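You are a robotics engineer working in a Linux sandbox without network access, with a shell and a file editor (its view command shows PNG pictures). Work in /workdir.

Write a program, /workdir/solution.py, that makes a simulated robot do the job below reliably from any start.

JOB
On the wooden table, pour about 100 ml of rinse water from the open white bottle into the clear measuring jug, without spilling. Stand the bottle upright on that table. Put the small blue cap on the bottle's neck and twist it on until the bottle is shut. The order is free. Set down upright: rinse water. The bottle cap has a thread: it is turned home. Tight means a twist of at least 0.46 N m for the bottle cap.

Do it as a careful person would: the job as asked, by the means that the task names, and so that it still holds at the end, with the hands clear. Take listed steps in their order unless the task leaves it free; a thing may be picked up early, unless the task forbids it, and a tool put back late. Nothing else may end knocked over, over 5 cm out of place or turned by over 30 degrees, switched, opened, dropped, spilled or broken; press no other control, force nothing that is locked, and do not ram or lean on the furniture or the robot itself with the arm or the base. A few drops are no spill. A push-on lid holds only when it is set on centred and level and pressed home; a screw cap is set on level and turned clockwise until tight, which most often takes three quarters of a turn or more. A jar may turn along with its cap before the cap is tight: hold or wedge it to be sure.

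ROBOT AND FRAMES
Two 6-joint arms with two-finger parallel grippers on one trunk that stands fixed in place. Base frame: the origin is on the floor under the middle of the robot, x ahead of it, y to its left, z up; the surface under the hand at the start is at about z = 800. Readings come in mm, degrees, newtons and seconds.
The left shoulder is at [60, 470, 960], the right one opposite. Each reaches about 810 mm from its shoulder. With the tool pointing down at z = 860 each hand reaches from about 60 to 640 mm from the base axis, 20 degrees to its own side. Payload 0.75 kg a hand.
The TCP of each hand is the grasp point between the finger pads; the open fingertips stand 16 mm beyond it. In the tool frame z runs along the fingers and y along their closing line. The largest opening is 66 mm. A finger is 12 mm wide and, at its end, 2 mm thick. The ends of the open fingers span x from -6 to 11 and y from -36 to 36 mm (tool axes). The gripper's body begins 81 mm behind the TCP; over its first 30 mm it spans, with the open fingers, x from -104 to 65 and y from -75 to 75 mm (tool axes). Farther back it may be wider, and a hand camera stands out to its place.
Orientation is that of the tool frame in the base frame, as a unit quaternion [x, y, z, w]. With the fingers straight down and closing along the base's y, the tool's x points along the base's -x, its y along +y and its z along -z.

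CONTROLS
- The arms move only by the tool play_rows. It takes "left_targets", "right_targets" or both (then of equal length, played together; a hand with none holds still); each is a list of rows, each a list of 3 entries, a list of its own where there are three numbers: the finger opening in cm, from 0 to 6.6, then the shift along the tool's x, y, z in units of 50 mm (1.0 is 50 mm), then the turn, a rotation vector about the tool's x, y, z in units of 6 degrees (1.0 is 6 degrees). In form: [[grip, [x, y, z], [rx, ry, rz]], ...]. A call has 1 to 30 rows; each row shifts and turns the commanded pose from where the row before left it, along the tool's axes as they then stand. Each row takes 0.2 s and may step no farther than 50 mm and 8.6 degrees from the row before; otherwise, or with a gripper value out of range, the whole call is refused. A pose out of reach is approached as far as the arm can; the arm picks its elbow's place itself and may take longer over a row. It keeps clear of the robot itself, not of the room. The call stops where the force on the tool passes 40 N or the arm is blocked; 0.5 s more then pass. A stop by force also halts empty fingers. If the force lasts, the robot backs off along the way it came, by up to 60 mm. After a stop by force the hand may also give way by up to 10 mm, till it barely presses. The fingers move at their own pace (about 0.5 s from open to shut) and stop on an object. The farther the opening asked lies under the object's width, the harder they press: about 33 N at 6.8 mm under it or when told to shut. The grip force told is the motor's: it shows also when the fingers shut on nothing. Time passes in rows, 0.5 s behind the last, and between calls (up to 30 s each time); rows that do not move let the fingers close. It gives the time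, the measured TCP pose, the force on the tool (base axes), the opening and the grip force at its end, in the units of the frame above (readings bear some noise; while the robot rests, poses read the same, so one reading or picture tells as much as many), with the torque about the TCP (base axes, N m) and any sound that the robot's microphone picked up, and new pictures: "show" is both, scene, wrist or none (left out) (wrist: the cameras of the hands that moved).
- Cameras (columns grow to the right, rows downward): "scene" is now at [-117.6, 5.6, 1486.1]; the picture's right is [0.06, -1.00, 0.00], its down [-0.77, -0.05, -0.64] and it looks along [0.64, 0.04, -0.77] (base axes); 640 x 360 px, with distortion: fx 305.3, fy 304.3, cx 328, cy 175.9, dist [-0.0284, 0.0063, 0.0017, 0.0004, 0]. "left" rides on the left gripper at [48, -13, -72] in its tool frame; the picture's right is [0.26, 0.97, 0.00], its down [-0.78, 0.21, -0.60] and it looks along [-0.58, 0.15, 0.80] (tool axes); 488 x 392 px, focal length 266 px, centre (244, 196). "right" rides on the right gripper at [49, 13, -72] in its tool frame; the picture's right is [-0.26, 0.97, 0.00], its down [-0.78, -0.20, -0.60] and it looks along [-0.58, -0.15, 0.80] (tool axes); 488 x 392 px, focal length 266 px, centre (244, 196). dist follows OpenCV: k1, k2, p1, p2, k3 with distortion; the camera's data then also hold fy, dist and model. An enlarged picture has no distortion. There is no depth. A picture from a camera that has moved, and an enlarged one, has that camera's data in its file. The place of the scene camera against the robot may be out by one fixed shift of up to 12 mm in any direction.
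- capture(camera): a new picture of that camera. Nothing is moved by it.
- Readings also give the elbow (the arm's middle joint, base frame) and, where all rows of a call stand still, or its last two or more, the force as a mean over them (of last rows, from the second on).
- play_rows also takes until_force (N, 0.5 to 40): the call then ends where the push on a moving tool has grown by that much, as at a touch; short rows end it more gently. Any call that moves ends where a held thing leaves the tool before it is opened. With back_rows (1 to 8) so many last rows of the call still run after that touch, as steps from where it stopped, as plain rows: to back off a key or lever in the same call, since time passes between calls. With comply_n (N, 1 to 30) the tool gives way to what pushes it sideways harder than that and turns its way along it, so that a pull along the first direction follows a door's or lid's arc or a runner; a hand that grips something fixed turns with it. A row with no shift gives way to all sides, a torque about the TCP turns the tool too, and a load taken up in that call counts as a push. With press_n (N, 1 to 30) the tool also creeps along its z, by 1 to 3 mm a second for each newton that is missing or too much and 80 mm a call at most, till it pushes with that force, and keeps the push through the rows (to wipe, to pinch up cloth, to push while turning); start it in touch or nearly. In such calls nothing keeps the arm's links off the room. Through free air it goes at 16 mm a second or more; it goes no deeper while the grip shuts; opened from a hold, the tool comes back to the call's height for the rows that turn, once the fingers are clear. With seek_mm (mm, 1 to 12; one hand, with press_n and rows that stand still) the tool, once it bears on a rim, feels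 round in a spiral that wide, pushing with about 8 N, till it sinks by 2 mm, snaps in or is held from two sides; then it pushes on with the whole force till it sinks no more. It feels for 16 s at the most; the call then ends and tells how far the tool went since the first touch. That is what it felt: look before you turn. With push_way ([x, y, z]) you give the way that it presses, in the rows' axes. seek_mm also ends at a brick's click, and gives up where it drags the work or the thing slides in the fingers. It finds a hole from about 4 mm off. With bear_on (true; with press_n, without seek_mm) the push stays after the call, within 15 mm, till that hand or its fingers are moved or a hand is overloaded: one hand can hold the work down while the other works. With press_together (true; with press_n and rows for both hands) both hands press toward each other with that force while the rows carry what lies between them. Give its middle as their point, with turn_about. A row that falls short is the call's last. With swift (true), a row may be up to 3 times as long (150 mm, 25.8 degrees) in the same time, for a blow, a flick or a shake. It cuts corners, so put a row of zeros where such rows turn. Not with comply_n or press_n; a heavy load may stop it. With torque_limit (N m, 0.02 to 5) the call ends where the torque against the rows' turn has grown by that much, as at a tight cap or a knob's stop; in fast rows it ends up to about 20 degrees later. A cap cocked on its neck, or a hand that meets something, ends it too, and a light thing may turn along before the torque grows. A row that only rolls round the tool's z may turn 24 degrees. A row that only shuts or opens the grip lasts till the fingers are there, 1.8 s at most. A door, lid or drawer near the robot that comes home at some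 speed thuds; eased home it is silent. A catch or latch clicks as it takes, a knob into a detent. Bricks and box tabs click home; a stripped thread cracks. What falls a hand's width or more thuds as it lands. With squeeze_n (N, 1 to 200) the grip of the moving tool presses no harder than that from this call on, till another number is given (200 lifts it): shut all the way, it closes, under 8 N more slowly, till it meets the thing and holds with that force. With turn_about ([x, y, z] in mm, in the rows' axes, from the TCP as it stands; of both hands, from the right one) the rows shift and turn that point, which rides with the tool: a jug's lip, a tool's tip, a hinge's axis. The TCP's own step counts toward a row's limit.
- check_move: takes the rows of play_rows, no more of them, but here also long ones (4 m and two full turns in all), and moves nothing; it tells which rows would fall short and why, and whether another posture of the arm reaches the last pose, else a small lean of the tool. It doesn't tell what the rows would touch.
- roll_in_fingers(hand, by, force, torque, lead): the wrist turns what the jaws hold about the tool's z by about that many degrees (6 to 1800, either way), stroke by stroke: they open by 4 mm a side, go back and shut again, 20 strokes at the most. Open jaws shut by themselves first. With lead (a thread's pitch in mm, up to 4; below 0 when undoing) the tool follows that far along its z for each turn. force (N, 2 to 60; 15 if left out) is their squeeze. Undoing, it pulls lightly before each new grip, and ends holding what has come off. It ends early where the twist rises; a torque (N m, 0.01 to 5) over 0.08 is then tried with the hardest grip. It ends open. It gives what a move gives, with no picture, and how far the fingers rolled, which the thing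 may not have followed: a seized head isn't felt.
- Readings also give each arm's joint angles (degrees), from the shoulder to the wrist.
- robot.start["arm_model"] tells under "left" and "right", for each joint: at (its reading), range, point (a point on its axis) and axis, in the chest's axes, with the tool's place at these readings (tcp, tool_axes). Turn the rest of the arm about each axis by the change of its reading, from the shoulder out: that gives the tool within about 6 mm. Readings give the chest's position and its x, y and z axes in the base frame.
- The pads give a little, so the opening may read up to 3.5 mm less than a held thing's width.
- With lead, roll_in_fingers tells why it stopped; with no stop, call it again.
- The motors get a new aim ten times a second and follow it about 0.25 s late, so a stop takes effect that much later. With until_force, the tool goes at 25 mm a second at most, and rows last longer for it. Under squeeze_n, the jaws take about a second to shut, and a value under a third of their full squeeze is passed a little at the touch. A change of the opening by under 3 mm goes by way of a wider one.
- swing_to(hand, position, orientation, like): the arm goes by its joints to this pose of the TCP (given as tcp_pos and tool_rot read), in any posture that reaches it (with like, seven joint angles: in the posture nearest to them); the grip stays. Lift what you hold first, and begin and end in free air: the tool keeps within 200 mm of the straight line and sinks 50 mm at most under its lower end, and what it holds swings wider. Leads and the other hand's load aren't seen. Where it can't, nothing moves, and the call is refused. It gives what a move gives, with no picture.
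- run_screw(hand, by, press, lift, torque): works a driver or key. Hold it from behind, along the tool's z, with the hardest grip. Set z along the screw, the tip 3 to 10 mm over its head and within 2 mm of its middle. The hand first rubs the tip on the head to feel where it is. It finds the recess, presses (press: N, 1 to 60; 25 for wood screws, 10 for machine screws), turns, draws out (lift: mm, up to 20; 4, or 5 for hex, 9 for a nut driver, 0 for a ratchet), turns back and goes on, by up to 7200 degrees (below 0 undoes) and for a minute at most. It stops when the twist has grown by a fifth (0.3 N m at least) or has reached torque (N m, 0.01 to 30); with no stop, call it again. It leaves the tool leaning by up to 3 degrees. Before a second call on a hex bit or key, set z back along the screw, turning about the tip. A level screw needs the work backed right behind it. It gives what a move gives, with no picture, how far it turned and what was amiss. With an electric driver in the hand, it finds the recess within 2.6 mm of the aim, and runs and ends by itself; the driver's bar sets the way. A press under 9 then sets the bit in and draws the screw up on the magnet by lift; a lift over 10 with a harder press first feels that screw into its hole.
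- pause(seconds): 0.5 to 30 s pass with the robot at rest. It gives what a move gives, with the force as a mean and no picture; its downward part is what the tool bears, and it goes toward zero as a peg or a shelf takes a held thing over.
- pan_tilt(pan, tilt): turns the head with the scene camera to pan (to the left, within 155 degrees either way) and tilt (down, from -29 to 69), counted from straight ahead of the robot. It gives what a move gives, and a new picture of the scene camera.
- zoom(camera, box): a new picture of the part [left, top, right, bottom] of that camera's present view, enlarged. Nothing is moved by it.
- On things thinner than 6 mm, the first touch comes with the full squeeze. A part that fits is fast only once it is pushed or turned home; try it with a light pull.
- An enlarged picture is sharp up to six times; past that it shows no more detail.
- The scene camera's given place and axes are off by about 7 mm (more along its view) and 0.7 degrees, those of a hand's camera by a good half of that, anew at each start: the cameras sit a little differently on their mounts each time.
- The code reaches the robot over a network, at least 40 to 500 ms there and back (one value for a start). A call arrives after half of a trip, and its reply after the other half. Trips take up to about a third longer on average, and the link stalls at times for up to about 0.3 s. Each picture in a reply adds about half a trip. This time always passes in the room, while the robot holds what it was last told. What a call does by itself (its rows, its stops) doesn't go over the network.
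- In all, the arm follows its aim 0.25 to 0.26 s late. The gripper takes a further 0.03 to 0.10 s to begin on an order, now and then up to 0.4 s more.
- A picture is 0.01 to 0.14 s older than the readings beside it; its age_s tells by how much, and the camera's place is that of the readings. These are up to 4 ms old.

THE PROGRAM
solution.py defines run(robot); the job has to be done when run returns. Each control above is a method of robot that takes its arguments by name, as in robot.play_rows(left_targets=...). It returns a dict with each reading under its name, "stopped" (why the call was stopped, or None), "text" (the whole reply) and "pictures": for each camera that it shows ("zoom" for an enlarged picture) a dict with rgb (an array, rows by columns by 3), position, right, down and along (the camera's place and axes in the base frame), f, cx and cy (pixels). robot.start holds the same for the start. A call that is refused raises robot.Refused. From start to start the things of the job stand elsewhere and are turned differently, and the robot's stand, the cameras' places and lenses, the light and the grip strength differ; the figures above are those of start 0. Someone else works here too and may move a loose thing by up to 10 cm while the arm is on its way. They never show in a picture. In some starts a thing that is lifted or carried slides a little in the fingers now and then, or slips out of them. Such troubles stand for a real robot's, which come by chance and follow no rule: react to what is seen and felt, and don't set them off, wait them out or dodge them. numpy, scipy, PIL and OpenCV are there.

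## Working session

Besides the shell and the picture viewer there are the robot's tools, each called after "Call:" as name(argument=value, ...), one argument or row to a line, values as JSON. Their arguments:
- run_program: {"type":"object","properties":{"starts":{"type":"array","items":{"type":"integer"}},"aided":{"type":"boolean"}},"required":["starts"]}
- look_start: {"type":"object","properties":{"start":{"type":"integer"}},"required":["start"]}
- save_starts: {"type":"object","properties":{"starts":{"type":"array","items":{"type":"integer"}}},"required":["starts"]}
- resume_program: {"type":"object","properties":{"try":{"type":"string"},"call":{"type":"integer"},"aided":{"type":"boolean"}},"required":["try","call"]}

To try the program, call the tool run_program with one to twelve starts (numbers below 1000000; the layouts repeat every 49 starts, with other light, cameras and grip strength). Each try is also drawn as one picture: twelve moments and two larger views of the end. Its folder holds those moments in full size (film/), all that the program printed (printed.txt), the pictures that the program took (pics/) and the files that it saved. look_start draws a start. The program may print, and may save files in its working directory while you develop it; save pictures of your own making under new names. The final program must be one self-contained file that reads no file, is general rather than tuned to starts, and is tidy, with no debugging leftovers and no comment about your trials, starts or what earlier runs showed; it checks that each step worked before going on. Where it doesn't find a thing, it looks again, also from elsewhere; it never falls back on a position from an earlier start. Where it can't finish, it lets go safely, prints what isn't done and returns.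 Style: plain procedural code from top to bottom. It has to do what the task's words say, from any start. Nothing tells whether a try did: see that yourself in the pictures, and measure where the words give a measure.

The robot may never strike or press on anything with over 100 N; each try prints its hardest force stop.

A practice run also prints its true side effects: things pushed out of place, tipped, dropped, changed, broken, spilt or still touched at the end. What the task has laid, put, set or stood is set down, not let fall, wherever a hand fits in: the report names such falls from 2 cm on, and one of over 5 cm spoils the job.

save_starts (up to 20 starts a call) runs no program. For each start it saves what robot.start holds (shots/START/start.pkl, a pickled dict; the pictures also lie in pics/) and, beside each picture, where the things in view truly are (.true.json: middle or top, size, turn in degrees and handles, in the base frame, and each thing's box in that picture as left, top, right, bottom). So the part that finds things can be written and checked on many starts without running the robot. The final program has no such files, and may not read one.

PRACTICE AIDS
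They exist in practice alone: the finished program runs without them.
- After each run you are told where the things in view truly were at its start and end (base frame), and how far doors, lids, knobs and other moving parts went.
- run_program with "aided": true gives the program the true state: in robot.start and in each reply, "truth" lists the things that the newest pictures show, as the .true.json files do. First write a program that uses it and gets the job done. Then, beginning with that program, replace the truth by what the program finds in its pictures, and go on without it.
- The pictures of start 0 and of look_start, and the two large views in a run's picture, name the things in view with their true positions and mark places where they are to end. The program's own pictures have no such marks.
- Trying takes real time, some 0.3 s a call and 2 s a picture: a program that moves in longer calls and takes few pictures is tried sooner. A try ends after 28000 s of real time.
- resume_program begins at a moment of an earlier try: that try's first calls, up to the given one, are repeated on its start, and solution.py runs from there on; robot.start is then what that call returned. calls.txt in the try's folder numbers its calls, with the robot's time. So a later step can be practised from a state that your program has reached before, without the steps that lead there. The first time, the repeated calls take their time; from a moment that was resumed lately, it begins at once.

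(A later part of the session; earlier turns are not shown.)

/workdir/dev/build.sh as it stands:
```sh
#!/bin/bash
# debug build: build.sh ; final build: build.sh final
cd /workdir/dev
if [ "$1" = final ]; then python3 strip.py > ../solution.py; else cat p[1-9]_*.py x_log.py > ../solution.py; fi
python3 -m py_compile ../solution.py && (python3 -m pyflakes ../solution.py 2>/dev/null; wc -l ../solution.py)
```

```bash
cd /workdir/dev; cat p8*.py x_log.py e23.py ex.sh
```

```text
# ---------------------------------------------------------------- handling the bottle

def rise_clear(job, hand):
    """Open the hand, and lift it above everything on the table."""
    job.arms[hand].mouth = job.arms[hand].cap = None
    set_grip(job, hand, WIDE_OPEN)
    tcp, axes = tool_pose(job, hand)
    if axes[2, 2] < -0.8:
        clear = tcp + Z * 40
        high = np.r_[tcp[:2], max(TABLE + OVER_NECK, clear[2])] - toward(heading(tcp - SHOULDER[hand])) * 80
    else:
        clear = np.r_[tcp[:2], max(TABLE + OVER_MOUTH, tcp[2])]
        high = np.r_[tcp[:2], TABLE + HIGH] - toward(heading(axes[:, 2])) * 40
    glide(job, hand, [(clear, axes)], mm=12, free=False)
    glide(job, hand, [(high, axes)])


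def reach_round_bottle(job, hand, yaw, height):
    """Come down on the bottle, watching it, until the fingers are round it at a height. False if things have moved."""
    arm, axes = job.arms[hand], from_side(yaw)
    travel(job, hand, posture(hand, *side_approach(job.places["bottle"], yaw)[0]))
    if has_moved(job, "jug") or has_moved(job, "cap"):
        return False
    mouth = sight(job, hand, "bottle", np.r_[job.places["bottle"][:2], arm.table + BOTTLE_HEIGHT], 0.5)
    if mouth is None:
        return False
    for level, within in ((OVER_MOUTH, 3.0), (NECK_GRIP, 1.5)):
        goal = mouth + Z * (level - BOTTLE_HEIGHT)
        glide(job, hand, [(goal, axes)], mm=15)
        settle(job, hand, goal, axes, within)
        mouth = sight(job, hand, "bottle", mouth, 2.0)
        if mouth is None:
            rise_clear(job, hand)
            return False
    job.places["bottle"], arm.table = np.r_[mouth[:2], TABLE], mouth[2] - BOTTLE_HEIGHT
    for level in (NECK_GRIP + height) / 2, height:
        settle(job, hand, mouth + Z * (level - BOTTLE_HEIGHT), axes, 1.2, tries=5)
    return True


def slide_in_fingers(job, hand):
    """Note where the bottle now sits in the hand. Returns how far it has slid down."""
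    arm = job.arms[hand]
    tcp, axes = tool_pose(job, hand)
    guess = arm.mouth * X
    view = look_at(job, hand, tcp + axes @ (guess - X * 18), 42)
    view = placed(view, HELD_AXES.T @ (arm.eye - guess), HELD_AXES.T @ arm.eye_axes)
    pose, share = fit_outline([view], held_ring_edges, np.zeros(5), [0.5, 1.5, 10, 0.5, 0.5], (12, 4, 1.5, 0.7))
    keep('held', hand, view, pose, share)
    if share > 0.4 and opening(job, hand) > 25:
        arm.mouth = guess + HELD_AXES @ pose[:3]
    elif opening(job, hand) < 29:
        # The fingers are on the very rim, or the bottle is gone.
        arm.mouth = -3 * X
    log('  in hand', hand, round(share, 2), pose.round(1), 'slide', round(HELD_MOUTH[0] - arm.mouth[0], 1), 'opening', opening(job, hand), job.now['clock'])
    return HELD_MOUTH[0] - arm.mouth[0]


def held_at(job, hand, yaw, lift):
    """The tool pose that holds the bottle upright, so far above its place on the table."""
    arm = job.arms[hand]
    return carry_pose(np.r_[job.places["bottle"][:2], arm.table], yaw, lift, arm.mouth)


def set_down(job, hand):
    """Lower the bottle, upright, until the table bears it, and let go."""
    yaw = heading(tool_pose(job, hand)[1][:, 2])
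    if opening(job, hand) > 25:
        if tool_pose(job, hand)[0][2] > held_at(job, hand, yaw, 12)[0][2]:
            glide(job, hand, [held_at(job, hand, yaw, 9)], mm=8)
            settle(job, hand, *held_at(job, hand, yaw, 8), 3.0, tries=3)
        for depth in (6, 11, 16, 21):
            glide(job, hand, [held_at(job, hand, yaw, -depth)], mm=4, free=False)
            above = tool_pose(job, hand)[0][2] - held_at(job, hand, yaw, 0)[0][2]
            log('  down', depth, round(above, 1))
            if above + depth > 8 and above < 4:
                break
    rise_clear(job, hand)


def carry_on(job, plan):
    """Carry the held bottle low over the table, in stages. False if it has slipped and is no longer held.

    Where the arm is too far stretched to lift the bottle, it trails lightly on the table.
    """
    hand, start = plan.hand, job.places["bottle"]
    stages = int(distance(start, plan.end.place) / 100) + 1
    for stage in range(stages + 1):
        job.places["bottle"] = start + (plan.end.place - start) * stage / stages
        tcp, axes = held_at(job, hand, plan.grip.yaw + (plan.end.yaw - plan.grip.yaw) * stage / stages, CARRY_LIFT)
        lifted = strength(hand, tcp, axes) > CAN_LIFT
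        for attempt in range(3):
            glide(job, hand, [(tcp, axes)], mm=15 if stage and not attempt else 8, degrees=5, free=lifted)
            log('  carried', stage, lifted, (tool_pose(job, hand)[0] - tcp).round(1))
            if slide_in_fingers(job, hand) > 8:
                job.places["bottle"] = np.r_[tool_pose(job, hand)[0][:2], TABLE]
                set_down(job, hand)
                return False
            if not lifted or tool_pose(job, hand)[0][2] > tcp[2] - 6:
                break
    return True


def carry(job, plan):
    """Pick the bottle up by its neck and carry it as planned. False if it is not held at the end."""
    hand = plan.hand
    if not reach_round_bottle(job, hand, plan.grip.yaw, NECK_GRIP):
        return False
    set_grip(job, hand, 0)
    log('gripped', hand, opening(job, hand), job.now[hand + '_grasp_force'], job.now['clock'])
    job.arms[hand].mouth = HELD_MOUTH
    if not 28.5 < opening(job, hand) < 32.5 or abs(slide_in_fingers(job, hand)) > 3 or has_moved(job, "jug"):
        rise_clear(job, hand)
        return False
    return carry_on(job, plan)


def improve_place(job, merit):
    """Move the bottle if its place has little merit, from 0 to 1, and there is a better one. Returns whether it tried."""
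    start = job.places["bottle"]
    present = merit(start)
    if present > 0.3:
        return False
    grips = {hand: side_grips(job, hand, start) for hand in HANDS}
    plan = plan_move(job, grips, merit)
    if max(plan.ease, present) <= 0:
        plan = plan_move(job, grips, lambda place: (distance(start, MIDWAY) - distance(place, MIDWAY) - 30) / 150)
    log('move', present, plan)
    if max(plan.ease, present) <= 0:
        raise GiveUp("no hand can bring the bottle to where it is needed")
    if plan.ease > present and carry(job, plan):
        set_down(job, plan.hand)
    return plan.ease > present


# ---------------------------------------------------------------- pouring

WANTED_ML = 100.0
FIRST_TILT, SHOT_SECONDS = 81.3, 2.6
# The bottle gives so much for each further degree of tilt, and so much more whenever it is tilted again.
ML_PER_DEGREE, ML_PER_SHOT = 19.0, 5.0


def measure_shot(job, camera):
    """Note what the jug holds after the last shot, once the water is still. False if the camera does not show it."""
    readings = []
    for count in range(6):
        job.now = job.robot.pause(seconds=1.5)
        jug = job.places["jug"]
        view = look_at(job, camera, jug + Z * 10, 65)
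        share, place = fit_thing(view, "jug", jug, True)
        ml, contrast = water_in(view, place)
        log('  level', camera, round(share, 2), place.round(1), round(ml, 1), round(contrast, 3), job.now['clock'])
        keep('level', camera, view, jug, place, share, ml)
        if share >= GOOD_FIT:
            readings.append(max(ml, 0))
        if len(readings) > 1 and abs(readings[-1] - readings[-2]) < 3 or count == 2 and not readings:
            break
    if readings:
        job.shots[-1].ml = np.mean(readings[-2:])
    log('SHOT', job.shots)
    return bool(readings)


def enough_poured(job):
    return bool(job.shots) and (job.shots[-1].ml or 0) > 0.93 * WANTED_ML


def next_tilt(shots):
    """The tilt for the next shot, from what the last one left in the jug."""
    if not shots:
        return FIRST_TILT
    if shots[-1].cut_short:
        return shots[-1].tilt
    more = np.clip((WANTED_ML - shots[-1].ml - ML_PER_SHOT) / ML_PER_DEGREE, 0.4, 3.3)
    return min(shots[-1].tilt + more, POUR_WAY[-1][2])


def pour_shot(job, hand, pouring, waiting):
    """Tilt the bottle for a moment, or only until the fingers feel it slide."""
    width = opening(job, hand)
    glide(job, hand, [pouring], mm=4, degrees=2)
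    end = job.now["clock"] + SHOT_SECONDS
    while job.now["clock"] < end and opening(job, hand) > width - 0.6:
        job.now = job.robot.pause(seconds=0.5)
    tilt = np.degrees(np.arccos(tool_pose(job, hand)[1][2, 0]))
    log('  tilted', np.degrees(np.arccos(pouring[1][2, 0])).round(2), tilt.round(2), (tool_pose(job, hand)[0] - pouring[0]).round(1), width, opening(job, hand), job.now['clock'])
    job.shots.append(SimpleNamespace(tilt=tilt, cut_short=job.now["clock"] < end, ml=None))
    glide(job, hand, [waiting], mm=8, degrees=4)
    log('  back', (tool_pose(job, hand)[0] - waiting[0]).round(1))


def pour_shots(job, hand, plan, attempt):
    """Pour shot by shot until the jug holds enough, or until the grip or the jug has shifted."""
    jug, arm = job.places["jug"], job.arms[hand]

    def poses(*steps):
        return pour_poses(np.r_[jug[:2], arm.table], plan, steps, arm.mouth)

    def ready(jug_must_show):
        return (slide_in_fingers(job, hand) < 4.0 + attempt / 4 and (locate(job, "jug") or not jug_must_show)
                and distance(job.places["jug"], jug) < MOVED)

    upright, halfway, waiting, (back, height, _, share), _ = POUR_WAY
    travel(job, other(hand), plan.watching)
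    if not ready(False):
        return
    glide(job, hand, poses(halfway), mm=15, degrees=4)
    glide(job, hand, poses(waiting), mm=15, degrees=4)
    settle(job, hand, *poses(waiting)[0], 2.5, tries=3)
    # A new grip may hold the bottle a little steeper than the last one did.
    caution = 0.5 if job.shots else 0.0
    while not enough_poured(job) and len(job.shots) < 10 and ready(attempt % 2 == 0):
        pour_shot(job, hand, *poses((back, height, next_tilt(job.shots) - caution, share), waiting))
        caution = 0.0
        if not measure_shot(job, plan.watcher):
            break
    glide(job, hand, poses(halfway), mm=15, degrees=5)
    log('  halfway', (tool_pose(job, hand)[0] - poses(halfway)[0][0]).round(1))
    glide(job, hand, poses(upright), mm=15, degrees=5)


def pour_water(job):
    """Pour the water and stand the bottle down again, if possible where it can be capped."""
    for attempt in range(20):
        find(job, "bottle", "jug")
        if job.shots and job.shots[-1].ml is None and not (
                measure_shot(job, "scene") or look_around(job, job.places["jug"], lambda hand: measure_shot(job, hand))):
            raise GiveUp("the water in the jug could not be measured")
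        if enough_poured(job):
            return
        ways = {hand: pours(job, hand) for hand in HANDS}
        best = easiest(ways["left"] + ways["right"])
        if best.ease <= 0 or len(job.shots) >= 10:
            break

        def plan_from(place):
            return easiest(best_carry(job, hand, side_grips(job, hand, place), ways[hand]) for hand in HANDS if ways[hand])

        if not improve_place(job, lambda place: plan_from(place).ease / best.ease):
            plan = plan_from(job.places["bottle"])
            log('pour plan', plan, job.now['clock'])
            if carry(job, plan):
                pour_shots(job, plan.hand, plan.end, attempt)
                park(job, [other(plan.hand)])
                if enough_poured(job):
                    return stand_for_capping(job, plan.hand, plan.end)
                slide_in_fingers(job, plan.hand)
                set_down(job, plan.hand)
    raise GiveUp("the water could not be poured into the jug")


def stand_for_capping(job, hand, held):
    """Set the held bottle down, at a place that suits the capping if the hand can reach one."""
    grip = SimpleNamespace(ease=1.0, place=held.place, yaw=held.yaw)
    plan = plan_move(job, {hand: [grip]}, lambda place: plan_capping(job, place).ease)
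    log('stand', plan)
    if carry_on(job, plan if plan.ease > 0 else SimpleNamespace(hand=hand, grip=grip, end=grip)):
        set_down(job, hand)


import pickle, time, traceback
np.set_printoptions(suppress=True, linewidth=220, legacy='1.25')
KEPT=[]; CALLS=[0]
def log(*a): print(*a, flush=True)
def slim(o):
    if isinstance(o,SimpleNamespace) and hasattr(o,'rgb'): return dict(view=1,jpg=cv2.imencode('.png',o.rgb)[1],position=o.position,axes=o.axes,f=o.focal[0],fy=o.focal[1],cx=o.centre[0],cy=o.centre[1],dist=o.dist)
    return o
def keep(*a): KEPT.append(tuple(slim(o) for o in a))
def checkpoint(job,name):
    log('CHECKPOINT',name,'call',CALLS[0],'clock',job.now['clock'],'cpu',round(time.process_time()),'wall',round(time.time()-T0))
    pickle.dump({k:v for k,v in vars(job).items() if k not in('robot','now')},open(name+'.pkl','wb'))
class Counting:
    def __init__(s,r): s.r=r; s.start=r.start; s.Refused=r.Refused; s.press=None
    def __getattr__(s,n):
        def f(**k):
            CALLS[0]+=1
            r=getattr(s.r,n)(**k)
            if r.get('sound'): log('SOUND',r['sound'],r.get('clock'))
            p=[l for l in r.get('text','').split('\n') if l.startswith('hardest press')]
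            if p and p!=s.press: s.press=p; log('PRESS',p,r.get('clock'),CALLS[0],r.get('left_joint angles'),r.get('right_joint angles'))
            return r
        return f
def restore(robot,path):
    job=SimpleNamespace(**pickle.load(open(path,'rb'))); job.robot=robot; job.now=robot.start
    return job
T0=time.time()
main=run
def run(robot):
    try: (globals().get('experiment') or main)(Counting(robot))
    except Exception: print(traceback.format_exc())
    print('cpu',round(time.process_time()),'wall',round(time.time()-T0),'calls',CALLS[0])
    pickle.dump(KEPT,open('log.pkl','wb'))


def experiment(robot):
    global SPINS, slide_in_fingers, pour_shot
    job=restore(robot,'/workdir/runs/030_start3/calibrated.pkl'); SPINS=(SPIN,)
    for arm in job.arms.values(): arm.mouth=None; arm.table=TABLE
    find(job,'bottle','jug','cap'); h='right'; arm=job.arms[h]
    plan=best_carry(job,h,side_grips(job,h,job.places['bottle']),pours(job,h)); print(plan)
    real=slide_in_fingers; slide_in_fingers=lambda job,hand: real(job,hand)-SLID
    reach_round_bottle(job,h,plan.grip.yaw,NECK_GRIP+SLID); set_grip(job,h,0); arm.mouth=HELD_MOUTH-X*SLID
    carry_on(job,plan)
    shot=pour_shot
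    def snap():
        p,R=tool_pose(job,h); m=p+R@arm.mouth
        keep('x',look_at(job,'left',job.places['jug']+Z*90,170)); keep('x',look_at(job,h,m,45)); keep('x',look_at(job,'scene',job.places['jug']+Z*90,170))
    def pour_shot(job,hand,a,b):
        rp=job.robot.pause; n=[0]
        def pause(seconds):
            n[0]+=1
            if n[0]==2: snap()
            return rp(seconds=seconds)
        job.robot.pause=pause; shot(job,hand,a,b); del job.robot.pause
    pour_shots(job,h,plan.end,0); snap()
    park(job,['left']); stand_for_capping(job,h,plan.end); park(job)
    measure_shot(job,'scene'); keep('x',look_at(job,'scene',job.places['jug']+Z*40,120)); keep('x',look_at(job,'scene',job.places['jug']+Y*120,120))
    checkpoint(job,'poured')
    if KNOCK:
        jug=job.places['jug']; ax=from_side(20,0)
        travel(job,h,posture(h,jug+Z*325+Y*110,ax)); set_grip(job,h,0)
        glide(job,h,[(jug+Z*135+Y*110-X*5,ax)]); glide(job,h,[(jug+Z*135-Y*200,ax)],mm=45,free=False)
        for _ in range(3): job.now=robot.pause(seconds=2)
#!/bin/bash
cd /workdir/dev; f=$1; shift; cat p[1-9]_*.py x_log.py $f > ../solution.py; echo "$@" >> ../solution.py; python3 -m py_compile ../solution.py
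```

```bash
cd /workdir/dev; cat p9*.py; cat mock.py
```

```text
# ---------------------------------------------------------------- capping

# How far below the rim the cap's open side is at least once the cap is seated.
SEATED = 8.0
# Twists in N m: the one to stop at, and the least that counts as tight with the friction of the wrist in it.
FIRM_TWIST, LEAST_TWIST = 0.78, 0.6
# A cap that gets tight within a smaller turn is cocked.
LEAST_TURN = 170.0


def cap_in_fingers(job, hand):
    """Note where the cap sits in the hand. Returns its pose (open side and lean), None if it is gone, and the view."""
    arm = job.arms[hand]
    tcp, axes = tool_pose(job, hand)
    guess = tcp + axes @ arm.cap
    view = look_at(job, hand, guess, 36)
    lean = np.degrees([axes[1, 2], -axes[0, 2]])
    pose, share = max((fit_outline([view], held_cap_edges, np.r_[guess, lean + axes[:2, 1] * pivot], [5, 5, 5, 8, 8],
                                   (5, 2, 0.7, 0.5)) for pivot in (0, -7, 7)), key=lambda fit: fit[1])
    log('  cap in hand', round(share, 2), (axes.T @ (pose[:3] - tcp)).round(1), 'lean', pose[3:].round(1), 'pivot', (axes[:2, :2].T @ (pose[3:] - lean)).round(1), opening(job, hand), job.now['clock'])
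    keep('cap', hand, view, pose, share)
    if opening(job, hand) < 30 or share < 0.35:
        return None, view
    arm.cap = axes.T @ (pose[:3] - tcp)
    return pose, view


def close_on_cap(job, grip):
    """Come down on the cap, watching it, and grip it. False if things have moved, or if it was missed."""
    hand, planned = grip.hand, job.places["cap"]
    over, (near, axes), (at, _) = top_approach(hand, planned, grip.yaw, grip.lean)
    travel(job, hand, posture(hand, *over))
    if any(has_moved(job, thing) for thing in ("cap", "jug", "bottle")):
        return False
    cap = np.r_[planned[:2], job.arms[hand].table]
    for goal, within in ((near, 2.5), (at + Z * 12, 1.2)):
        glide(job, hand, [(goal + cap - planned, axes)], mm=20)
        settle(job, hand, goal + cap - planned, axes, within, tries=5)
        cap = sight(job, hand, "cap", cap, 2.0)
        if cap is None:
            rise_clear(job, hand)
            return False
    settle(job, hand, at + cap - planned, axes, 1.2)
    set_grip(job, hand, 0)
    log('cap gripped', opening(job, hand), job.now['clock'])
    if not 34 < opening(job, hand) < 39:
        rise_clear(job, hand)
        return False
    arm, (tcp, axes) = job.arms[hand], tool_pose(job, hand)
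    arm.cap, arm.table, job.places["cap"], job.cap_grip = axes.T @ (cap - tcp), cap[2], np.r_[cap[:2], TABLE], grip
    return True


def lay_cap(job, hand):
    """Bring the cap down to its place on the table, and let go."""
    arm, (tcp, axes) = job.arms[hand], tool_pose(job, hand)
    if opening(job, hand) > 30:
        if distance(tcp, job.places["bottle"]) < 30:
            glide(job, hand, [(np.r_[tcp[:2], TABLE + OVER_NECK], axes)], mm=10, free=False)
        if tcp[2] > TABLE + 120:
            over, (near, axes), _ = top_approach(hand, job.places["cap"], job.cap_grip.yaw, job.cap_grip.lean)
            travel(job, hand, posture(hand, *over))
            glide(job, hand, [(near, axes)], mm=20)
        tcp = np.r_[job.places["cap"][:2], arm.table] - axes @ arm.cap
        glide(job, hand, [(tcp + Z * 12, axes)], mm=15)
        settle(job, hand, tcp + Z * 8, axes, 2.5, tries=3)
        glide(job, hand, [(tcp - Z * 4, axes)], mm=4, free=False)
    rise_clear(job, hand)


def fetch_cap(job):
    """Bring the cap to where a hand can grip it from straight above, if it lies farther off."""
    for _ in range(8):
        start = job.places["cap"]
        if easiest(grip for hand in HANDS for grip in cap_grips(job, hand, {"cap": start})).ease > 0.15:
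            return
        grip = easiest(grip for hand in HANDS for lean in (15, 28) for grip in cap_grips(job, hand, job.places, lean))
        if grip.ease <= 0:
            break
        hand, axes = grip.hand, top_approach(grip.hand, start, grip.yaw, grip.lean)[0][1]
        ways = ([(start + Z * 45, axes), (place + Z * 45, axes)] for place in free_places(job, "cap", start)
                if easiest(cap_grips(job, hand, {**job.places, "cap": place})).ease > 0.8)
        way = next((way for way in ways if ease(job, hand, way, posts_but(job.places, "cap")) > 0), None)
        log('fetch', grip, way and way[1][0])
        if way is None:
            break
        if close_on_cap(job, grip):
            glide(job, hand, way, mm=15)
            job.places["cap"] = np.r_[way[1][0][:2], TABLE]
            cap_in_fingers(job, hand)
            lay_cap(job, hand)
        find(job, "bottle", "jug", "cap")
    raise GiveUp("the cap is out of reach")


def cap_over_neck(job, hand, mouth):
    """The bottle's mouth, from the same picture as the held cap's place; None if either is not found."""
    cap, view = cap_in_fingers(job, hand)
    if cap is None:
        return None
    hiding = [cap[:3] + CAP @ leaning(cap[3:]).T]
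    pose, share = fit_outline([view], lambda *seen: ring_edges(*seen, hiding), np.r_[mouth, 0, 0], [5, 5, 2, 0.3, 0.3],
                              (6, 2, 0.7, 0.5))
    log('  neck', round(share, 2), pose[:3].round(1), 'cap-neck', (cap[:3] - pose[:3]).round(1))
    return pose[:3] if share > 0.4 else None


def seat_cap(job, hand):
    """Hook the held cap over the neck at a slant, level it and push it down. Returns whether it is seated."""
    arm = job.arms[hand]
    mouth = np.r_[job.places["bottle"][:2], arm.table + BOTTLE_HEIGHT]
    level = from_above(heading(-tool_pose(job, hand)[1][:, 0]))
    slanted, aside = level @ turn(Y * -8), level[:, 0] * 1.5
    for _ in range(4):
        glide(job, hand, [(mouth + aside + Z * 18 - slanted @ arm.cap, slanted)], mm=10)
        for height, within in ((15, 2.5), (5, 1.0), (5, 1.0)):
            settle(job, hand, mouth + aside + Z * height, slanted, within, arm.cap)
            mouth = cap_over_neck(job, hand, mouth)
            if mouth is None:
                return False
        for shift, axes in ((aside - Z * 4, slanted), (-aside - Z * 5, slanted), (-aside / 2 - Z * 8, level),
                            (-Z * 13, level)):
            nudge(job, hand, pose_error(job, hand, mouth + shift, axes, arm.cap), arm.cap, axes is slanted, free=False)
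        cap, _ = cap_in_fingers(job, hand)
        if cap is None:
            return False
        log('seated?', (cap[:3] - mouth).round(1), cap[3:].round(1), job.now['clock'])
        if mouth[2] - cap[2] > SEATED and np.linalg.norm(cap[3:]) < 3.5:
            return True
        glide(job, hand, [(mouth + Z * 16 - level @ arm.cap, level)], mm=5, free=False)
    return False


def twist_of(job, hand):
    """The twist with which the hand turns the cap clockwise, in N m."""
    return -float(job.now[hand + "_ft_torque"] @ read_pose(job.now, hand)[1][:, 2])


def roll(job, hand, degrees):
    """Roll the tool about its axis, clockwise as seen from behind, leaving the other joints' aims as they are."""
    aim = posture(hand, *job.arms[hand].aim)
    steps = eased(max(abs(degrees) / 8, 1))
    play(job, hand, [aim + np.r_[np.zeros(5), SIDE[hand] * degrees * step] for step in steps], rest=2)


def twist_tight(job, hand):
    """Turn the seated cap clockwise, taking new grips as needed. Returns the twist reached and the angle turned."""
    turned, twists = 0.0, [0.0]
    while turned < 900 and max(twists) < FIRM_TWIST:
        if SIDE[hand] * read_joints(job.now, hand)[5] > 155:
            set_grip(job, hand, 50)
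            roll(job, hand, -240)
            set_grip(job, hand, 0)
        step = 5.0 if twists[-1] > 0.25 else 12.0
        roll(job, hand, step)
        turned += step
        twists.append(twist_of(job, hand))
        log('  twist', turned, round(twists[-1], 2), job.now[other(hand) + '_ft_torque'], opening(job, hand), opening(job, other(hand)), (tool_pose(job, hand)[0]).round(1), round(tool_pose(job, other(hand))[0][2], 1))
        if len(twists) > 8 and min(twists[-8:]) > 0.3 and max(twists[-4:]) < max(twists[-8:-4]) + 0.02:
            break
    return max(twists), turned


def hold_bottle(job, hand, yaw):
    """Take a light hold of the standing bottle's shoulder, bearing down so that the fingers do not ride up it."""
    if not reach_round_bottle(job, hand, yaw, SHOULDER_GRIP):
        return False
    tcp, axes = tool_pose(job, hand)
    set_grip(job, hand, 0, squeeze=8)
    log('holding', hand, opening(job, hand), job.now[hand + '_grasp_force'], round(tool_pose(job, hand)[0][2] - tcp[2], 1))
    glide(job, hand, [(tcp - Z * 18, axes)], mm=5, free=False)
    log('holding', hand, opening(job, hand), job.now[hand + '_grasp_force'], round(tool_pose(job, hand)[0][2] - tcp[2], 1), job.now['clock'])
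    if not 40 < opening(job, hand) < WIDE_OPEN - 1.5:
        let_go_of_bottle(job, hand)
        return False
    return True


def let_go_of_bottle(job, hand):
    relax(job, hand)
    rise_clear(job, hand)


def screw_on(job, grip):
    """Pick the cap up, seat it and twist it on. Returns the twist reached, or None with the cap back on the table."""
    hand, arm = grip.hand, job.arms[grip.hand]
    if not close_on_cap(job, grip):
        return None
    over, near, _ = top_approach(hand, job.places["cap"], grip.yaw, 0)

    def sits_well():
        return cap_in_fingers(job, hand)[0] is not None and arm.cap[2] < CAP_GRIP + 4

    glide(job, hand, [(near[0] - Z * 20, near[1])], mm=8)
    if sits_well():
        glide(job, hand, [near, over], mm=20)
        above = posture(hand, job.places["bottle"] + Z * OVER_NECK, from_above(0))
        travel(job, hand, np.r_[above[:5], arm.offsets[5] - 160 * SIDE[hand]])
        for _ in range(3):
            if not (sits_well() and seat_cap(job, hand)):
                break
            checkpoint(job, 'seated')
            set_grip(job, other(hand), 0)
            twist, turned = twist_tight(job, hand)
            cap_in_fingers(job, hand)
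            log('twisted', twist, turned)
            if turned > LEAST_TURN:
                relax(job, hand)
                rise_clear(job, hand)
                return twist
            roll(job, hand, -turned)
    lay_cap(job, hand)
    return None


def cap_is_on(job):
    """Whether a camera shows the cap level and low on the neck of the standing bottle."""
    def shows_cap(camera):
        if not confirm(job, camera, "bottle", job.places["bottle"]):
            return False
        guess = job.places["bottle"] + Z * (BOTTLE_HEIGHT - 11)
        view = look_at(job, camera, guess, 40)
        pose, share = fit_outline([view], cap_edges, [*guess, 0, 0], [1, 1, 4, 2, 2], (5, 2, 1))
        log('final', round(share, 2), (pose[:3] - guess).round(1), pose[3:].round(1))
        keep('final', view, pose)
        return share > 0.5 and abs(pose[2] - guess[2]) < 5

    find(job, "bottle")
    return shows_cap("scene") or look_around(job, job.places["bottle"] + Z * BOTTLE_HEIGHT, shows_cap)


def shut_bottle(job):
    """Hold the bottle with one hand, and with the other put the cap on and twist it tight."""
    for _ in range(16):
        find(job, "bottle", "jug", "cap")
        fetch_cap(job)
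        if improve_place(job, lambda place: plan_capping(job, place).ease):
            continue
        plan = plan_capping(job, job.places["bottle"])
        holder = other(plan.grip.hand)
        log('cap plan', plan, job.now['clock'])
        if hold_bottle(job, holder, plan.hold.yaw):
            twist = screw_on(job, plan.grip)
            park(job, [plan.grip.hand])
            let_go_of_bottle(job, holder)
            if twist is not None:
                if twist < LEAST_TWIST or not cap_is_on(job):
                    raise GiveUp("the cap could not be twisted tight")
                return
    raise GiveUp("the cap could not be put on the neck")


# ---------------------------------------------------------------- the job

def new_job(robot):
    start = robot.start
    return SimpleNamespace(robot=robot, now=start, scene_error=np.zeros(6), places={}, shots=[],
                           arms={hand: new_arm(start, hand) for hand in HANDS},
                           lenses={name: make_view(picture, None, None) for name, picture in start["pictures"].items()})


def let_go(job):
    """Put down what the hands hold, and draw them back."""
    for hand in HANDS:
        if job.arms[hand].cap is not None:
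            lay_cap(job, hand)
        elif job.arms[hand].mouth is not None:
            set_down(job, hand)
    for hand in HANDS:
        if tool_pose(job, hand)[0][2] < TABLE + OVER_NECK:
            let_go_of_bottle(job, hand)
    park(job)


def run(robot):
    job = new_job(robot)
    not_done = "the water is not poured and the bottle is not shut"
    try:
        park(job)
        calibrate(job)
        checkpoint(job, 'calibrated')
        find(job, "bottle", "jug", "cap")
        fetch_cap(job)
        pour_water(job)
        checkpoint(job, 'poured')
        not_done = "the bottle is not shut"
        shut_bottle(job)
        print(f"Done: about {job.shots[-1].ml:.0f} ml are poured, the bottle stands upright and its cap is tight.")
    except (GiveUp, robot.Refused) as reason:
        print(f"Not done: {not_done}, because {reason}.")
        try:
            let_go(job)
        except (GiveUp, robot.Refused) as reason:
            print(f"The hands could not be cleared, because {reason}.")
"""Kinematic dry run: exact arms, perception by truth, random disturbances."""
from v import *
import t9, v, io, contextlib
G=v.__dict__
class World:
    def __init__(s,n,trouble):
        s.rng=np.random.default_rng(n); j=t9.mkjob(n); s.table=j.table; s.trouble=trouble
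        s.pose={k:[p.copy()+(Z*188 if k=='bottle' else 0),np.eye(3)] for k,p in j.places.items()}
        s.start=pickle.load(open(f'/workdir/shots/{n}/start.pkl','rb'))
        s.q={h:read_joints(s.start,h) for h in HANDS}; s.aim={h:read_pose(s.start,h) for h in HANDS}
        s.open={h:66. for h in HANDS}; s.held={h:None for h in HANDS}; s.t=0; s.ml=0; s.turned=0; s.calls=0; s.notes=[]; s.moved=False; s.mingap=(99,''); s.Refused=OverflowError
    def reply(s):
        r=dict(clock=s.t,stopped=None,text='')
        for h in HANDS:
            p,R=forward(h,s.q[h]); r[h+'_tcp_pos']=p; r[h+'_tool_rot']=Rotation.from_matrix(R).as_quat(); r[h+'_joint angles']=np.insert(s.q[h],2,0); r[h+'_opening']=s.open[h]; r[h+'_grasp_force']=0
            r[h+'_ft_torque']=-R[:,2]*max(0,s.turned-240)*0.031; r[h+'_contact_force']=np.zeros(3)
        s.calls+=1
        return r
    def play_rows(s,left_targets=None,right_targets=None,**k):
        for h,rows in (('left',left_targets),('right',right_targets)):
            if rows is None: continue
            assert 1<=len(rows)<=30
            for g,d,w in rows:
                d=np.array(d)*50; w=np.array(w)*6; assert np.linalg.norm(d)<=50 and np.linalg.norm(w)<=8.6 and 0<=g<=6.6
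                p,R=s.aim[h]; s.aim[h]=p+R@d,R@turn(w); p,R=s.aim[h]; p=p.copy(); s.t+=.2
                q=posture(h,p,R)
                if q is None: s.notes.append('unreachable '+h); continue
                p,R=forward(h,np.clip(s.q[h],q-STICKING*1.1,q+STICKING*1.1))
                if s.held[h]:
                    name,lp,lR=s.held[h]; z=(p+R@lp)[2]
                    floor=988 if name=='bottle' else (978 if distance(p+R@lp,s.pose['bottle'][0])<4 else 800)
                    if z<floor: p[2]+=floor-z
                q=posture(h,p,R)
                if q is None: s.notes.append('unreachable '+h); continue
                if np.any(q<JOINT_RANGE[:,0]) or np.any(q>JOINT_RANGE[:,1]): s.notes.append('limit %s %s'%(h,q.round()))
                if np.abs(q-s.q[h]).max()>40: s.notes.append('jump %s %s'%(h,(q-s.q[h]).round()))
                s.q[h]=q
                if g*10<s.open[h]-1 and not s.held[h]:
                    s.open[h]=g*10
                    for name,(op,oR) in s.pose.items():
                        l=R.T@(op-p)
                        if name=='bottle' and distance(op,p)<5 and 0<op[2]-p[2]<50: s.open[h]=30.3 if op[2]-p[2]<25 else 56; s.held[h]=[name,l,R.T@oR]
                        if name=='cap' and distance(op,p)<12 and 5<p[2]-op[2]<28: s.open[h]=36.2; s.held[h]=[name,l,R.T@oR]
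                elif g*10>s.open[h]:
                    s.open[h]=g*10; s.held[h]=None
                if s.held[h] and s.open[h]<50:
                    name,lp,lR=s.held[h]
                    high=(p+R@lp)[2]>(1000 if name=='bottle' else 820) and not(name=='cap' and distance(p,s.pose['bottle'][0])<30 and p[2]<1010)
                    if high and s.trouble==2 and s.rng.random()<.01: s.held[h][1]=lp=lp-lR[:,2]*s.rng.uniform(5,10); s.notes.append('slide '+name)
                    s.pose[name]=[p+R@lp,R@lR]
                    if high and s.trouble==3 and not s.moved and s.rng.random()<.03 and (R@lR)[2,2]>.99:
                        s.moved=True; s.held[h]=None; s.open[h]=0; s.pose[name][0][2]=988 if name=='bottle' else 800; s.notes.append('drop '+name)
                    if name=='cap' and abs(s.pose[name][0][2]-978)<1: s.turned+=w[2]
                    if name=='bottle': 
                        tilt=np.degrees(np.arccos(min(1,s.pose[name][1][2,2]))); s.ml=max(s.ml,(tilt-78.3)*19)
                if s.trouble==1 and not s.moved:
                    name=['bottle','jug','cap'][s.seed%3]
                    if np.linalg.norm(p-s.pose[name][0])<(170 if name!='jug' else 300) and not any(x and x[0]==name for x in s.held.values()):
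                        for _ in range(100):
                            new=s.pose[name][0]+toward(s.rng.uniform(0,360))*s.rng.uniform(40,100)
                            if cv2.pointPolygonTest(s.table[:,:2].astype(np.float32),tuple(new[:2]),True)>50 and all(distance(new,o[0])>(140 if 'jug' in (k,name) else 70) for k,o in s.pose.items() if k!=name): break
                        s.pose[name][0]=new; s.moved=True; s.notes.append('moved %s %s'%(name,new.round()))
                balls=arm_balls(h,q,s.open[h])
                s.mingap=min(s.mingap,(gap_between(balls,arm_balls(other(h),s.q[other(h)],s.open[other(h)])),'arms'),(gap_to_posts(balls,posts_but({'jug':s.pose['jug'][0]},'')),'jug'))
                if distance(p,s.pose['bottle'][0])>30 and not (s.held[h] and s.held[h][0]=='bottle'): s.mingap=min(s.mingap,(gap_to_posts(balls,posts_but({'bottle':s.pose['bottle'][0]},'')),'bottle'))
        s.t+=.7
        return s.reply()
    def pause(s,seconds): s.t+=seconds; return s.reply()
def patch(w):
    def calibrate(job):
        p=w.start['pictures']['scene']; job.scene_pose=np.array(p['position']),picture_axes(p); job.table=w.table
    def confirm(job,camera,thing,place):
        ok=distance(place,w.pose[thing][0])<14
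        if ok: job.places[thing]=np.r_[w.pose[thing][0][:2],800.]
        return ok
    def search(job,camera,thing,view): return confirm(job,camera,thing,w.pose[thing][0])
    def sight(job,hand,thing,guess,d): return w.pose[thing][0].copy() if np.linalg.norm(guess-w.pose[thing][0])<15 else None
    def slide_in_fingers(job,hand):
        arm=job.arms[hand]; arm.mouth=w.held[hand][1] if w.held[hand] else -3*X
        return HELD_MOUTH[0]-arm.mouth[0]
    def cap_in_fingers(job,hand):
        if not w.held[hand]: return None,None
        job.arms[hand].cap=w.held[hand][1]; return np.r_[w.pose['cap'][0],0,0],None
    def cap_over_neck(job,hand,mouth): return None if cap_in_fingers(job,hand)[0] is None else w.pose['bottle'][0].copy()
    def measure_shot(job,camera): job.shots[-1].ml=w.ml; return True
    def cap_is_on(job): return True
    def table_tiles(job): return [None]
    def look(job,name): return None
    def checkpoint(job,name): pass
    G.update({k:f for k,f in locals().items() if k!='w'})
trouble=int(sys.argv[1])
for n in map(int,sys.argv[2:]):
    try: w=World(n,trouble)
    except KeyError: continue
    w.seed=n; patch(w); t0=time.process_time(); out=io.StringIO()
    try:
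        with contextlib.redirect_stdout(out): G['main'](w)
    except Exception: print(out.getvalue()[-1500:]); traceback.print_exc()
    open(f'/tmp/mock{n}.txt','w').write(out.getvalue()); L=out.getvalue().split('\n')
    print(n,L[-2][:60],'| t',round(w.t),'calls',w.calls,'cpu',round(time.process_time()-t0),'gap',round(w.mingap[0]),w.mingap[1],'grips',sum(l.startswith('gripped') for l in L),sum(l.startswith('cap gripped') for l in L),w.notes[:5],flush=True)
```

```bash
cd /workdir/dev; ./build.sh; (timeout 550 python3 mock.py 1 0 1 2 3 4 5 6 7 8 9 10 11 > /tmp/m1.txt 2>&1 &) ; timeout 550 python3 mock.py 3 0 1 2 3 4 5 6 7 8 9 10 11 > /tmp/m3.txt 2>&1; sleep 5; cat /tmp/m1.txt /tmp/m3.txt
```

```text
1727 ../solution.py
0 Done: about 98 ml are poured, the bottle stands upright and  | t 221 calls 110 cpu 19 gap 24 arms grips 1 1 ['moved bottle [427.  -6. 988.]']
1 Not done: the water is not poured and the bottle is not shut | t 59 calls 19 cpu 130 gap -36 jug grips 1 0 ['moved jug [ 599. -213.  800.]']
2 Done: about 97 ml are poured, the bottle stands upright and  | t 256 calls 128 cpu 8 gap 24 arms grips 1 1 ['moved cap [516. 338. 800.]']
3 Done: about 95 ml are poured, the bottle stands upright and  | t 218 calls 113 cpu 14 gap 24 arms grips 1 1 ['moved bottle [465.  18. 988.]']
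4 Done: about 97 ml are poured, the bottle stands upright and  | t 231 calls 115 cpu 20 gap 24 arms grips 2 1 ['moved jug [ 687. -135.  800.]']
5 Done: about 97 ml are poured, the bottle stands upright and  | t 254 calls 127 cpu 15 gap 17 jug grips 1 1 ['moved cap [500. 147. 800.]']
0 Done: about 98 ml are poured, the bottle stands upright and  | t 237 calls 118 cpu 19 gap 2 bottle grips 2 1 ['drop bottle']
1 Done: about 98 ml are poured, the bottle stands upright and  | t 238 calls 117 cpu 18 gap 24 arms grips 2 1 ['drop bottle']
2 Done: about 97 ml are poured, the bottle stands upright and  | t 272 calls 134 cpu 11 gap 24 arms grips 1 2 ['drop cap']
3 Done: about 95 ml are poured, the bottle stands upright and  | t 230 calls 119 cpu 19 gap 17 jug grips 2 1 ['drop bottle']
4 Done: about 98 ml are poured, the bottle stands upright and  | t 231 calls 117 cpu 22 gap 24 arms grips 2 1 ['drop bottle']
5 Done: about 97 ml are poured, the bottle stands upright and  | t 197 calls 105 cpu 15 gap 12 jug grips 1 1 ['drop bottle']
6 Done: about 149 ml are poured, the bottle stands upright and | t 255 calls 113 cpu 18 gap 22 arms grips 2 1 ['drop bottle']
7 Done: about 95 ml are poured, the bottle stands upright and  | t 230 calls 111 cpu 21 gap -5 bottle grips 2 1 ['drop bottle']
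8 Done: about 97 ml are poured, the bottle stands upright and  | t 244 calls 121 cpu 17 gap 1 bottle grips 2 1 ['drop bottle']
9 Done: about 97 ml are poured, the bottle stands upright and  | t 241 calls 121 cpu 14 gap 20 jug grips 2 1 ['drop bottle']
10 Done: about 96 ml are poured, the bottle stands upright and  | t 227 calls 119 cpu 18 gap 2 bottle grips 2 1 ['drop bottle']
11 Done: about 93 ml are poured, the bottle stands upright and  | t 244 calls 116 cpu 19 gap -11 bottle grips 2 1 ['drop bottle']
```

```bash
cd /workdir/dev; cat /tmp/m1.txt; timeout 500 python3 mock.py 3 6; cut -c1-260 /tmp/mock6.txt | head -70
```

```text
0 Done: about 98 ml are poured, the bottle stands upright and  | t 221 calls 110 cpu 19 gap 24 arms grips 1 1 ['moved bottle [427.  -6. 988.]']
1 Not done: the water is not poured and the bottle is not shut | t 59 calls 19 cpu 130 gap -36 jug grips 1 0 ['moved jug [ 599. -213.  800.]']
2 Done: about 97 ml are poured, the bottle stands upright and  | t 256 calls 128 cpu 8 gap 24 arms grips 1 1 ['moved cap [516. 338. 800.]']
3 Done: about 95 ml are poured, the bottle stands upright and  | t 218 calls 113 cpu 14 gap 24 arms grips 1 1 ['moved bottle [465.  18. 988.]']
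4 Done: about 97 ml are poured, the bottle stands upright and  | t 231 calls 115 cpu 20 gap 24 arms grips 2 1 ['moved jug [ 687. -135.  800.]']
5 Done: about 97 ml are poured, the bottle stands upright and  | t 254 calls 127 cpu 15 gap 17 jug grips 1 1 ['moved cap [500. 147. 800.]']
6 Done: about 97 ml are poured, the bottle stands upright and  | t 228 calls 114 cpu 16 gap 22 arms grips 1 1 ['moved bottle [555. -49. 988.]']
6 Done: about 149 ml are poured, the bottle stands upright and | t 255 calls 113 cpu 16 gap 22 arms grips 2 1 ['drop bottle']
  travel left [  0. -12.  80.   0. 100.   0.] [10]
  travel right [  0. -12.  80.   0. 100.   0.] [10]
pour plan namespace(ease=0.6921545095367886, hand='right', grip=namespace(ease=0.6998134933348684, place=array([614., -35., 800.]), yaw=8.138951879588134), end=namespace(place=array([555.27818923, -80.82132129, 800.        ]), yaw=-4.548471333637458, sense=-1,
  travel right [  52.   33.   67. -100.   44.  -76.] [10]
  settled right 0 [ 0.2 -0.3  0.1  0.  -0.  -0.1] [-0.01  0.1  -0.03 -0.01  0.02  0.02]
  settled right 0 [-0.1 -0.1 -0.4 -0.   0.   0. ] [-0.01  0.1   0.03 -0.01  0.02  0.02]
  settled right 0 [-0.1 -0.1 -0.4 -0.   0.   0. ] [-0.01  0.1   0.03 -0.01  0.02  0.02]
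  settled right 0 [-0.1 -0.1 -0.4 -0.   0.   0. ] [-0.01  0.1   0.03 -0.01  0.02  0.02]
gripped right 30.3 0 22.099999999999962
  carried 0 False [ 0.  -0.1 -2.7]
  carried 1 True [ 0.2 -0.  -2.1]
  travel left [ 88.   9. 101. -75.  48. -84.] [10]
  settled right 0 [0. 0. 0. 0. 0. 0.] [-0.01 -0.1   0.03  0.01 -0.02  0.02]
  halfway [-0.1 -0.4  1.5]
  travel left [  0. -12.  80.   0. 100.   0.] [10]
  travel right [  0. -12.  80.   0. 100.   0.] [10]
pour plan namespace(ease=0.9327821502838923, hand='right', grip=namespace(ease=0.892688022347033, place=array([554.98484509, -85.96826751, 800.        ]), yaw=-12.194064988075105), end=namespace(place=array([555.27818923, -80.82132129, 800.        ]), yaw=-4.5
  travel right [ 59.  33.  68. -94.  72. -79.] [10]
  settled right 0 [ 0.1 -0.2 -0.   0.  -0.  -0. ] [-0.01  0.1  -0.03 -0.01 -0.02  0.02]
  settled right 0 [-0.1 -0.2 -0.3 -0.1  0.  -0. ] [-0.01  0.1   0.03 -0.01  0.02  0.02]
  settled right 0 [-0.1 -0.2 -0.3 -0.1  0.  -0. ] [-0.01  0.1   0.03 -0.01  0.02  0.02]
  settled right 0 [-0.1 -0.2 -0.3 -0.1  0.  -0. ] [-0.01  0.1   0.03 -0.01  0.02  0.02]
gripped right 30.3 0 82.20000000000051
  carried 0 True [-0.  -0.1 -2.3]
  carried 1 True [0.1 0.1 0.3]
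  travel left [ 88.   9. 101. -75.  48. -84.] [10]
  settled right 0 [-0. -0. -0. -0.  0. -0.] [-0.01 -0.1   0.03  0.01 -0.02  0.02]
  tilted 81.3 81.31 [-0.  -0.  -0.1] 30.3 30.3 106.50000000000077
  back [-0.1 -0.3  1.5]
  halfway [-0.  -0.  -0.1]
  travel left [  0. -12.  80.   0. 100.   0.] [10]
stand namespace(ease=0.765878323610166, hand='right', grip=namespace(ease=1.0, place=array([555.27818923, -80.82132129, 800.        ]), yaw=-4.548471333637458), end=namespace(ease=0.8295823201381307, place=array([380., 120., 800.]), yaw=41.52579638992563))
  carried 0 True [0. 0. 0.]
  carried 1 True [ 0.1  0.2 -1.8]
  carried 2 True [-0.1 -0.2 -0.3]
  carried 3 True [-0.  -0.1  2.2]
  settled right 0 [-0.  -0.2 -1.3 -0.  -0.  -0. ] [ 0.01  0.1   0.03 -0.01  0.02  0.02]
  down 6 0.0
  down 11 0.0
  travel right [  0. -12.  80.   0. 100.   0.] [10]
cap plan namespace(ease=0.9348272606896146, hold=namespace(ease=0.8611715324406543, place=array([380., 120., 800.]), yaw=91.52579638992565), grip=namespace(ease=0.8869265934617431, hand='left', yaw=57.77124256490144, lean=0)) 151.99999999999994
  travel right [ 47.  27.  78. 104.  46.  70.] [10]
  settled right 0 [-0.1 -0.   0.1  0.  -0.   0. ] [ 0.01  0.1  -0.03  0.01  0.02 -0.02]
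  settled right 0 [-0.1 -0.1 -0.4 -0.   0.   0. ] [ 0.01  0.1   0.03  0.01  0.02 -0.02]
  settled right 1 [ 0.1  0.1 -0.1  0.  -0.  -0. ] [ 0.01  0.1   0.03  0.01  0.02 -0.02]
  settled right 1 [ 0.2  0.2  0.3  0.1 -0.  -0. ] [ 0.01  0.1  -0.03  0.01  0.02 -0.02]
holding right 56 0 0.0
holding right 56 0 0.0 168.89999999999918
  travel left [32. 21. 62. -0. 96. 90.] [10]
  settled left 0 [ 0. -0.  0. -0. -0. -0.] [ 0.01  0.1  -0.03  0.01 -0.02  0.02]
  settled left 0 [-0.2  0.2 -0.3  0.   0.  -0. ] [ 0.01  0.1   0.03  0.01 -0.02  0.02]
  settled left 1 [ 0.1 -0.  -0.  -0.  -0.  -0. ] [ 0.01  0.1   0.03  0.01 -0.02  0.02]
cap gripped 36.2 179.59999999999872
  travel left [ 48.  24.  58.  -0.  98. 160.] [10]
  settled left 1 [ 0.   0.1 -0.  -0.3 -0.3  0. ] [ 0.01  0.1  -0.03 -0.01  0.02  0.02]
  settled left 2 [-0.2  0.2  0.  -0.2 -0.1 -0. ] [ 0.01 -0.1   0.03 -0.01 -0.02  0.02]
  settled left 0 [-0.2  0.2  0.  -0.2 -0.1 -0. ] [ 0.01 -0.1   0.03 -0.01 -0.02  0.02]
seated? [ -0.   -0.1 -10. ] [0. 0.] 198.29999999999797
  twist 12.0 -0.0 [ 0. -0.  0.] 36.2 56 [379.9 119.9 997.5] 944.7
  twist 24.0 -0.0 [ 0. -0.  0.] 36.2 56 [379.9 119.9 997.5] 944.7
  twist 36.0 -0.0 [ 0. -0.  0.] 36.2 56 [379.8 119.9 997.5] 944.7
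  twist 48.0 -0.0 [ 0. -0.  0.] 36.2 56 [379.8 120.  997.5] 944.7
  twist 60.0 -0.0 [ 0. -0.  0.] 36.2 56 [379.8 120.  997.5] 944.7
  twist 72.0 -0.0 [ 0. -0.  0.] 36.2 56 [379.8 120.  997.5] 944.7
  twist 84.0 -0.0 [ 0. -0.  0.] 36.2 56 [379.8 120.  997.5] 944.7
  twist 96.0 -0.0 [ 0. -0.  0.] 36.2 56 [379.8 120.  997.5] 944.7
  twist 108.0 -0.0 [ 0. -0.  0.] 36.2 56 [379.8 120.  997.5] 944.7
  twist 120.0 -0.0 [ 0. -0.  0.] 36.2 56 [379.8 120.  997.5] 944.7
  twist 132.0 -0.0 [ 0. -0.  0.] 36.2 56 [379.8 120.  997.5] 944.7
  twist 144.0 -0.0 [ 0. -0.  0.] 36.2 56 [379.8 120.  997.5] 944.7
```

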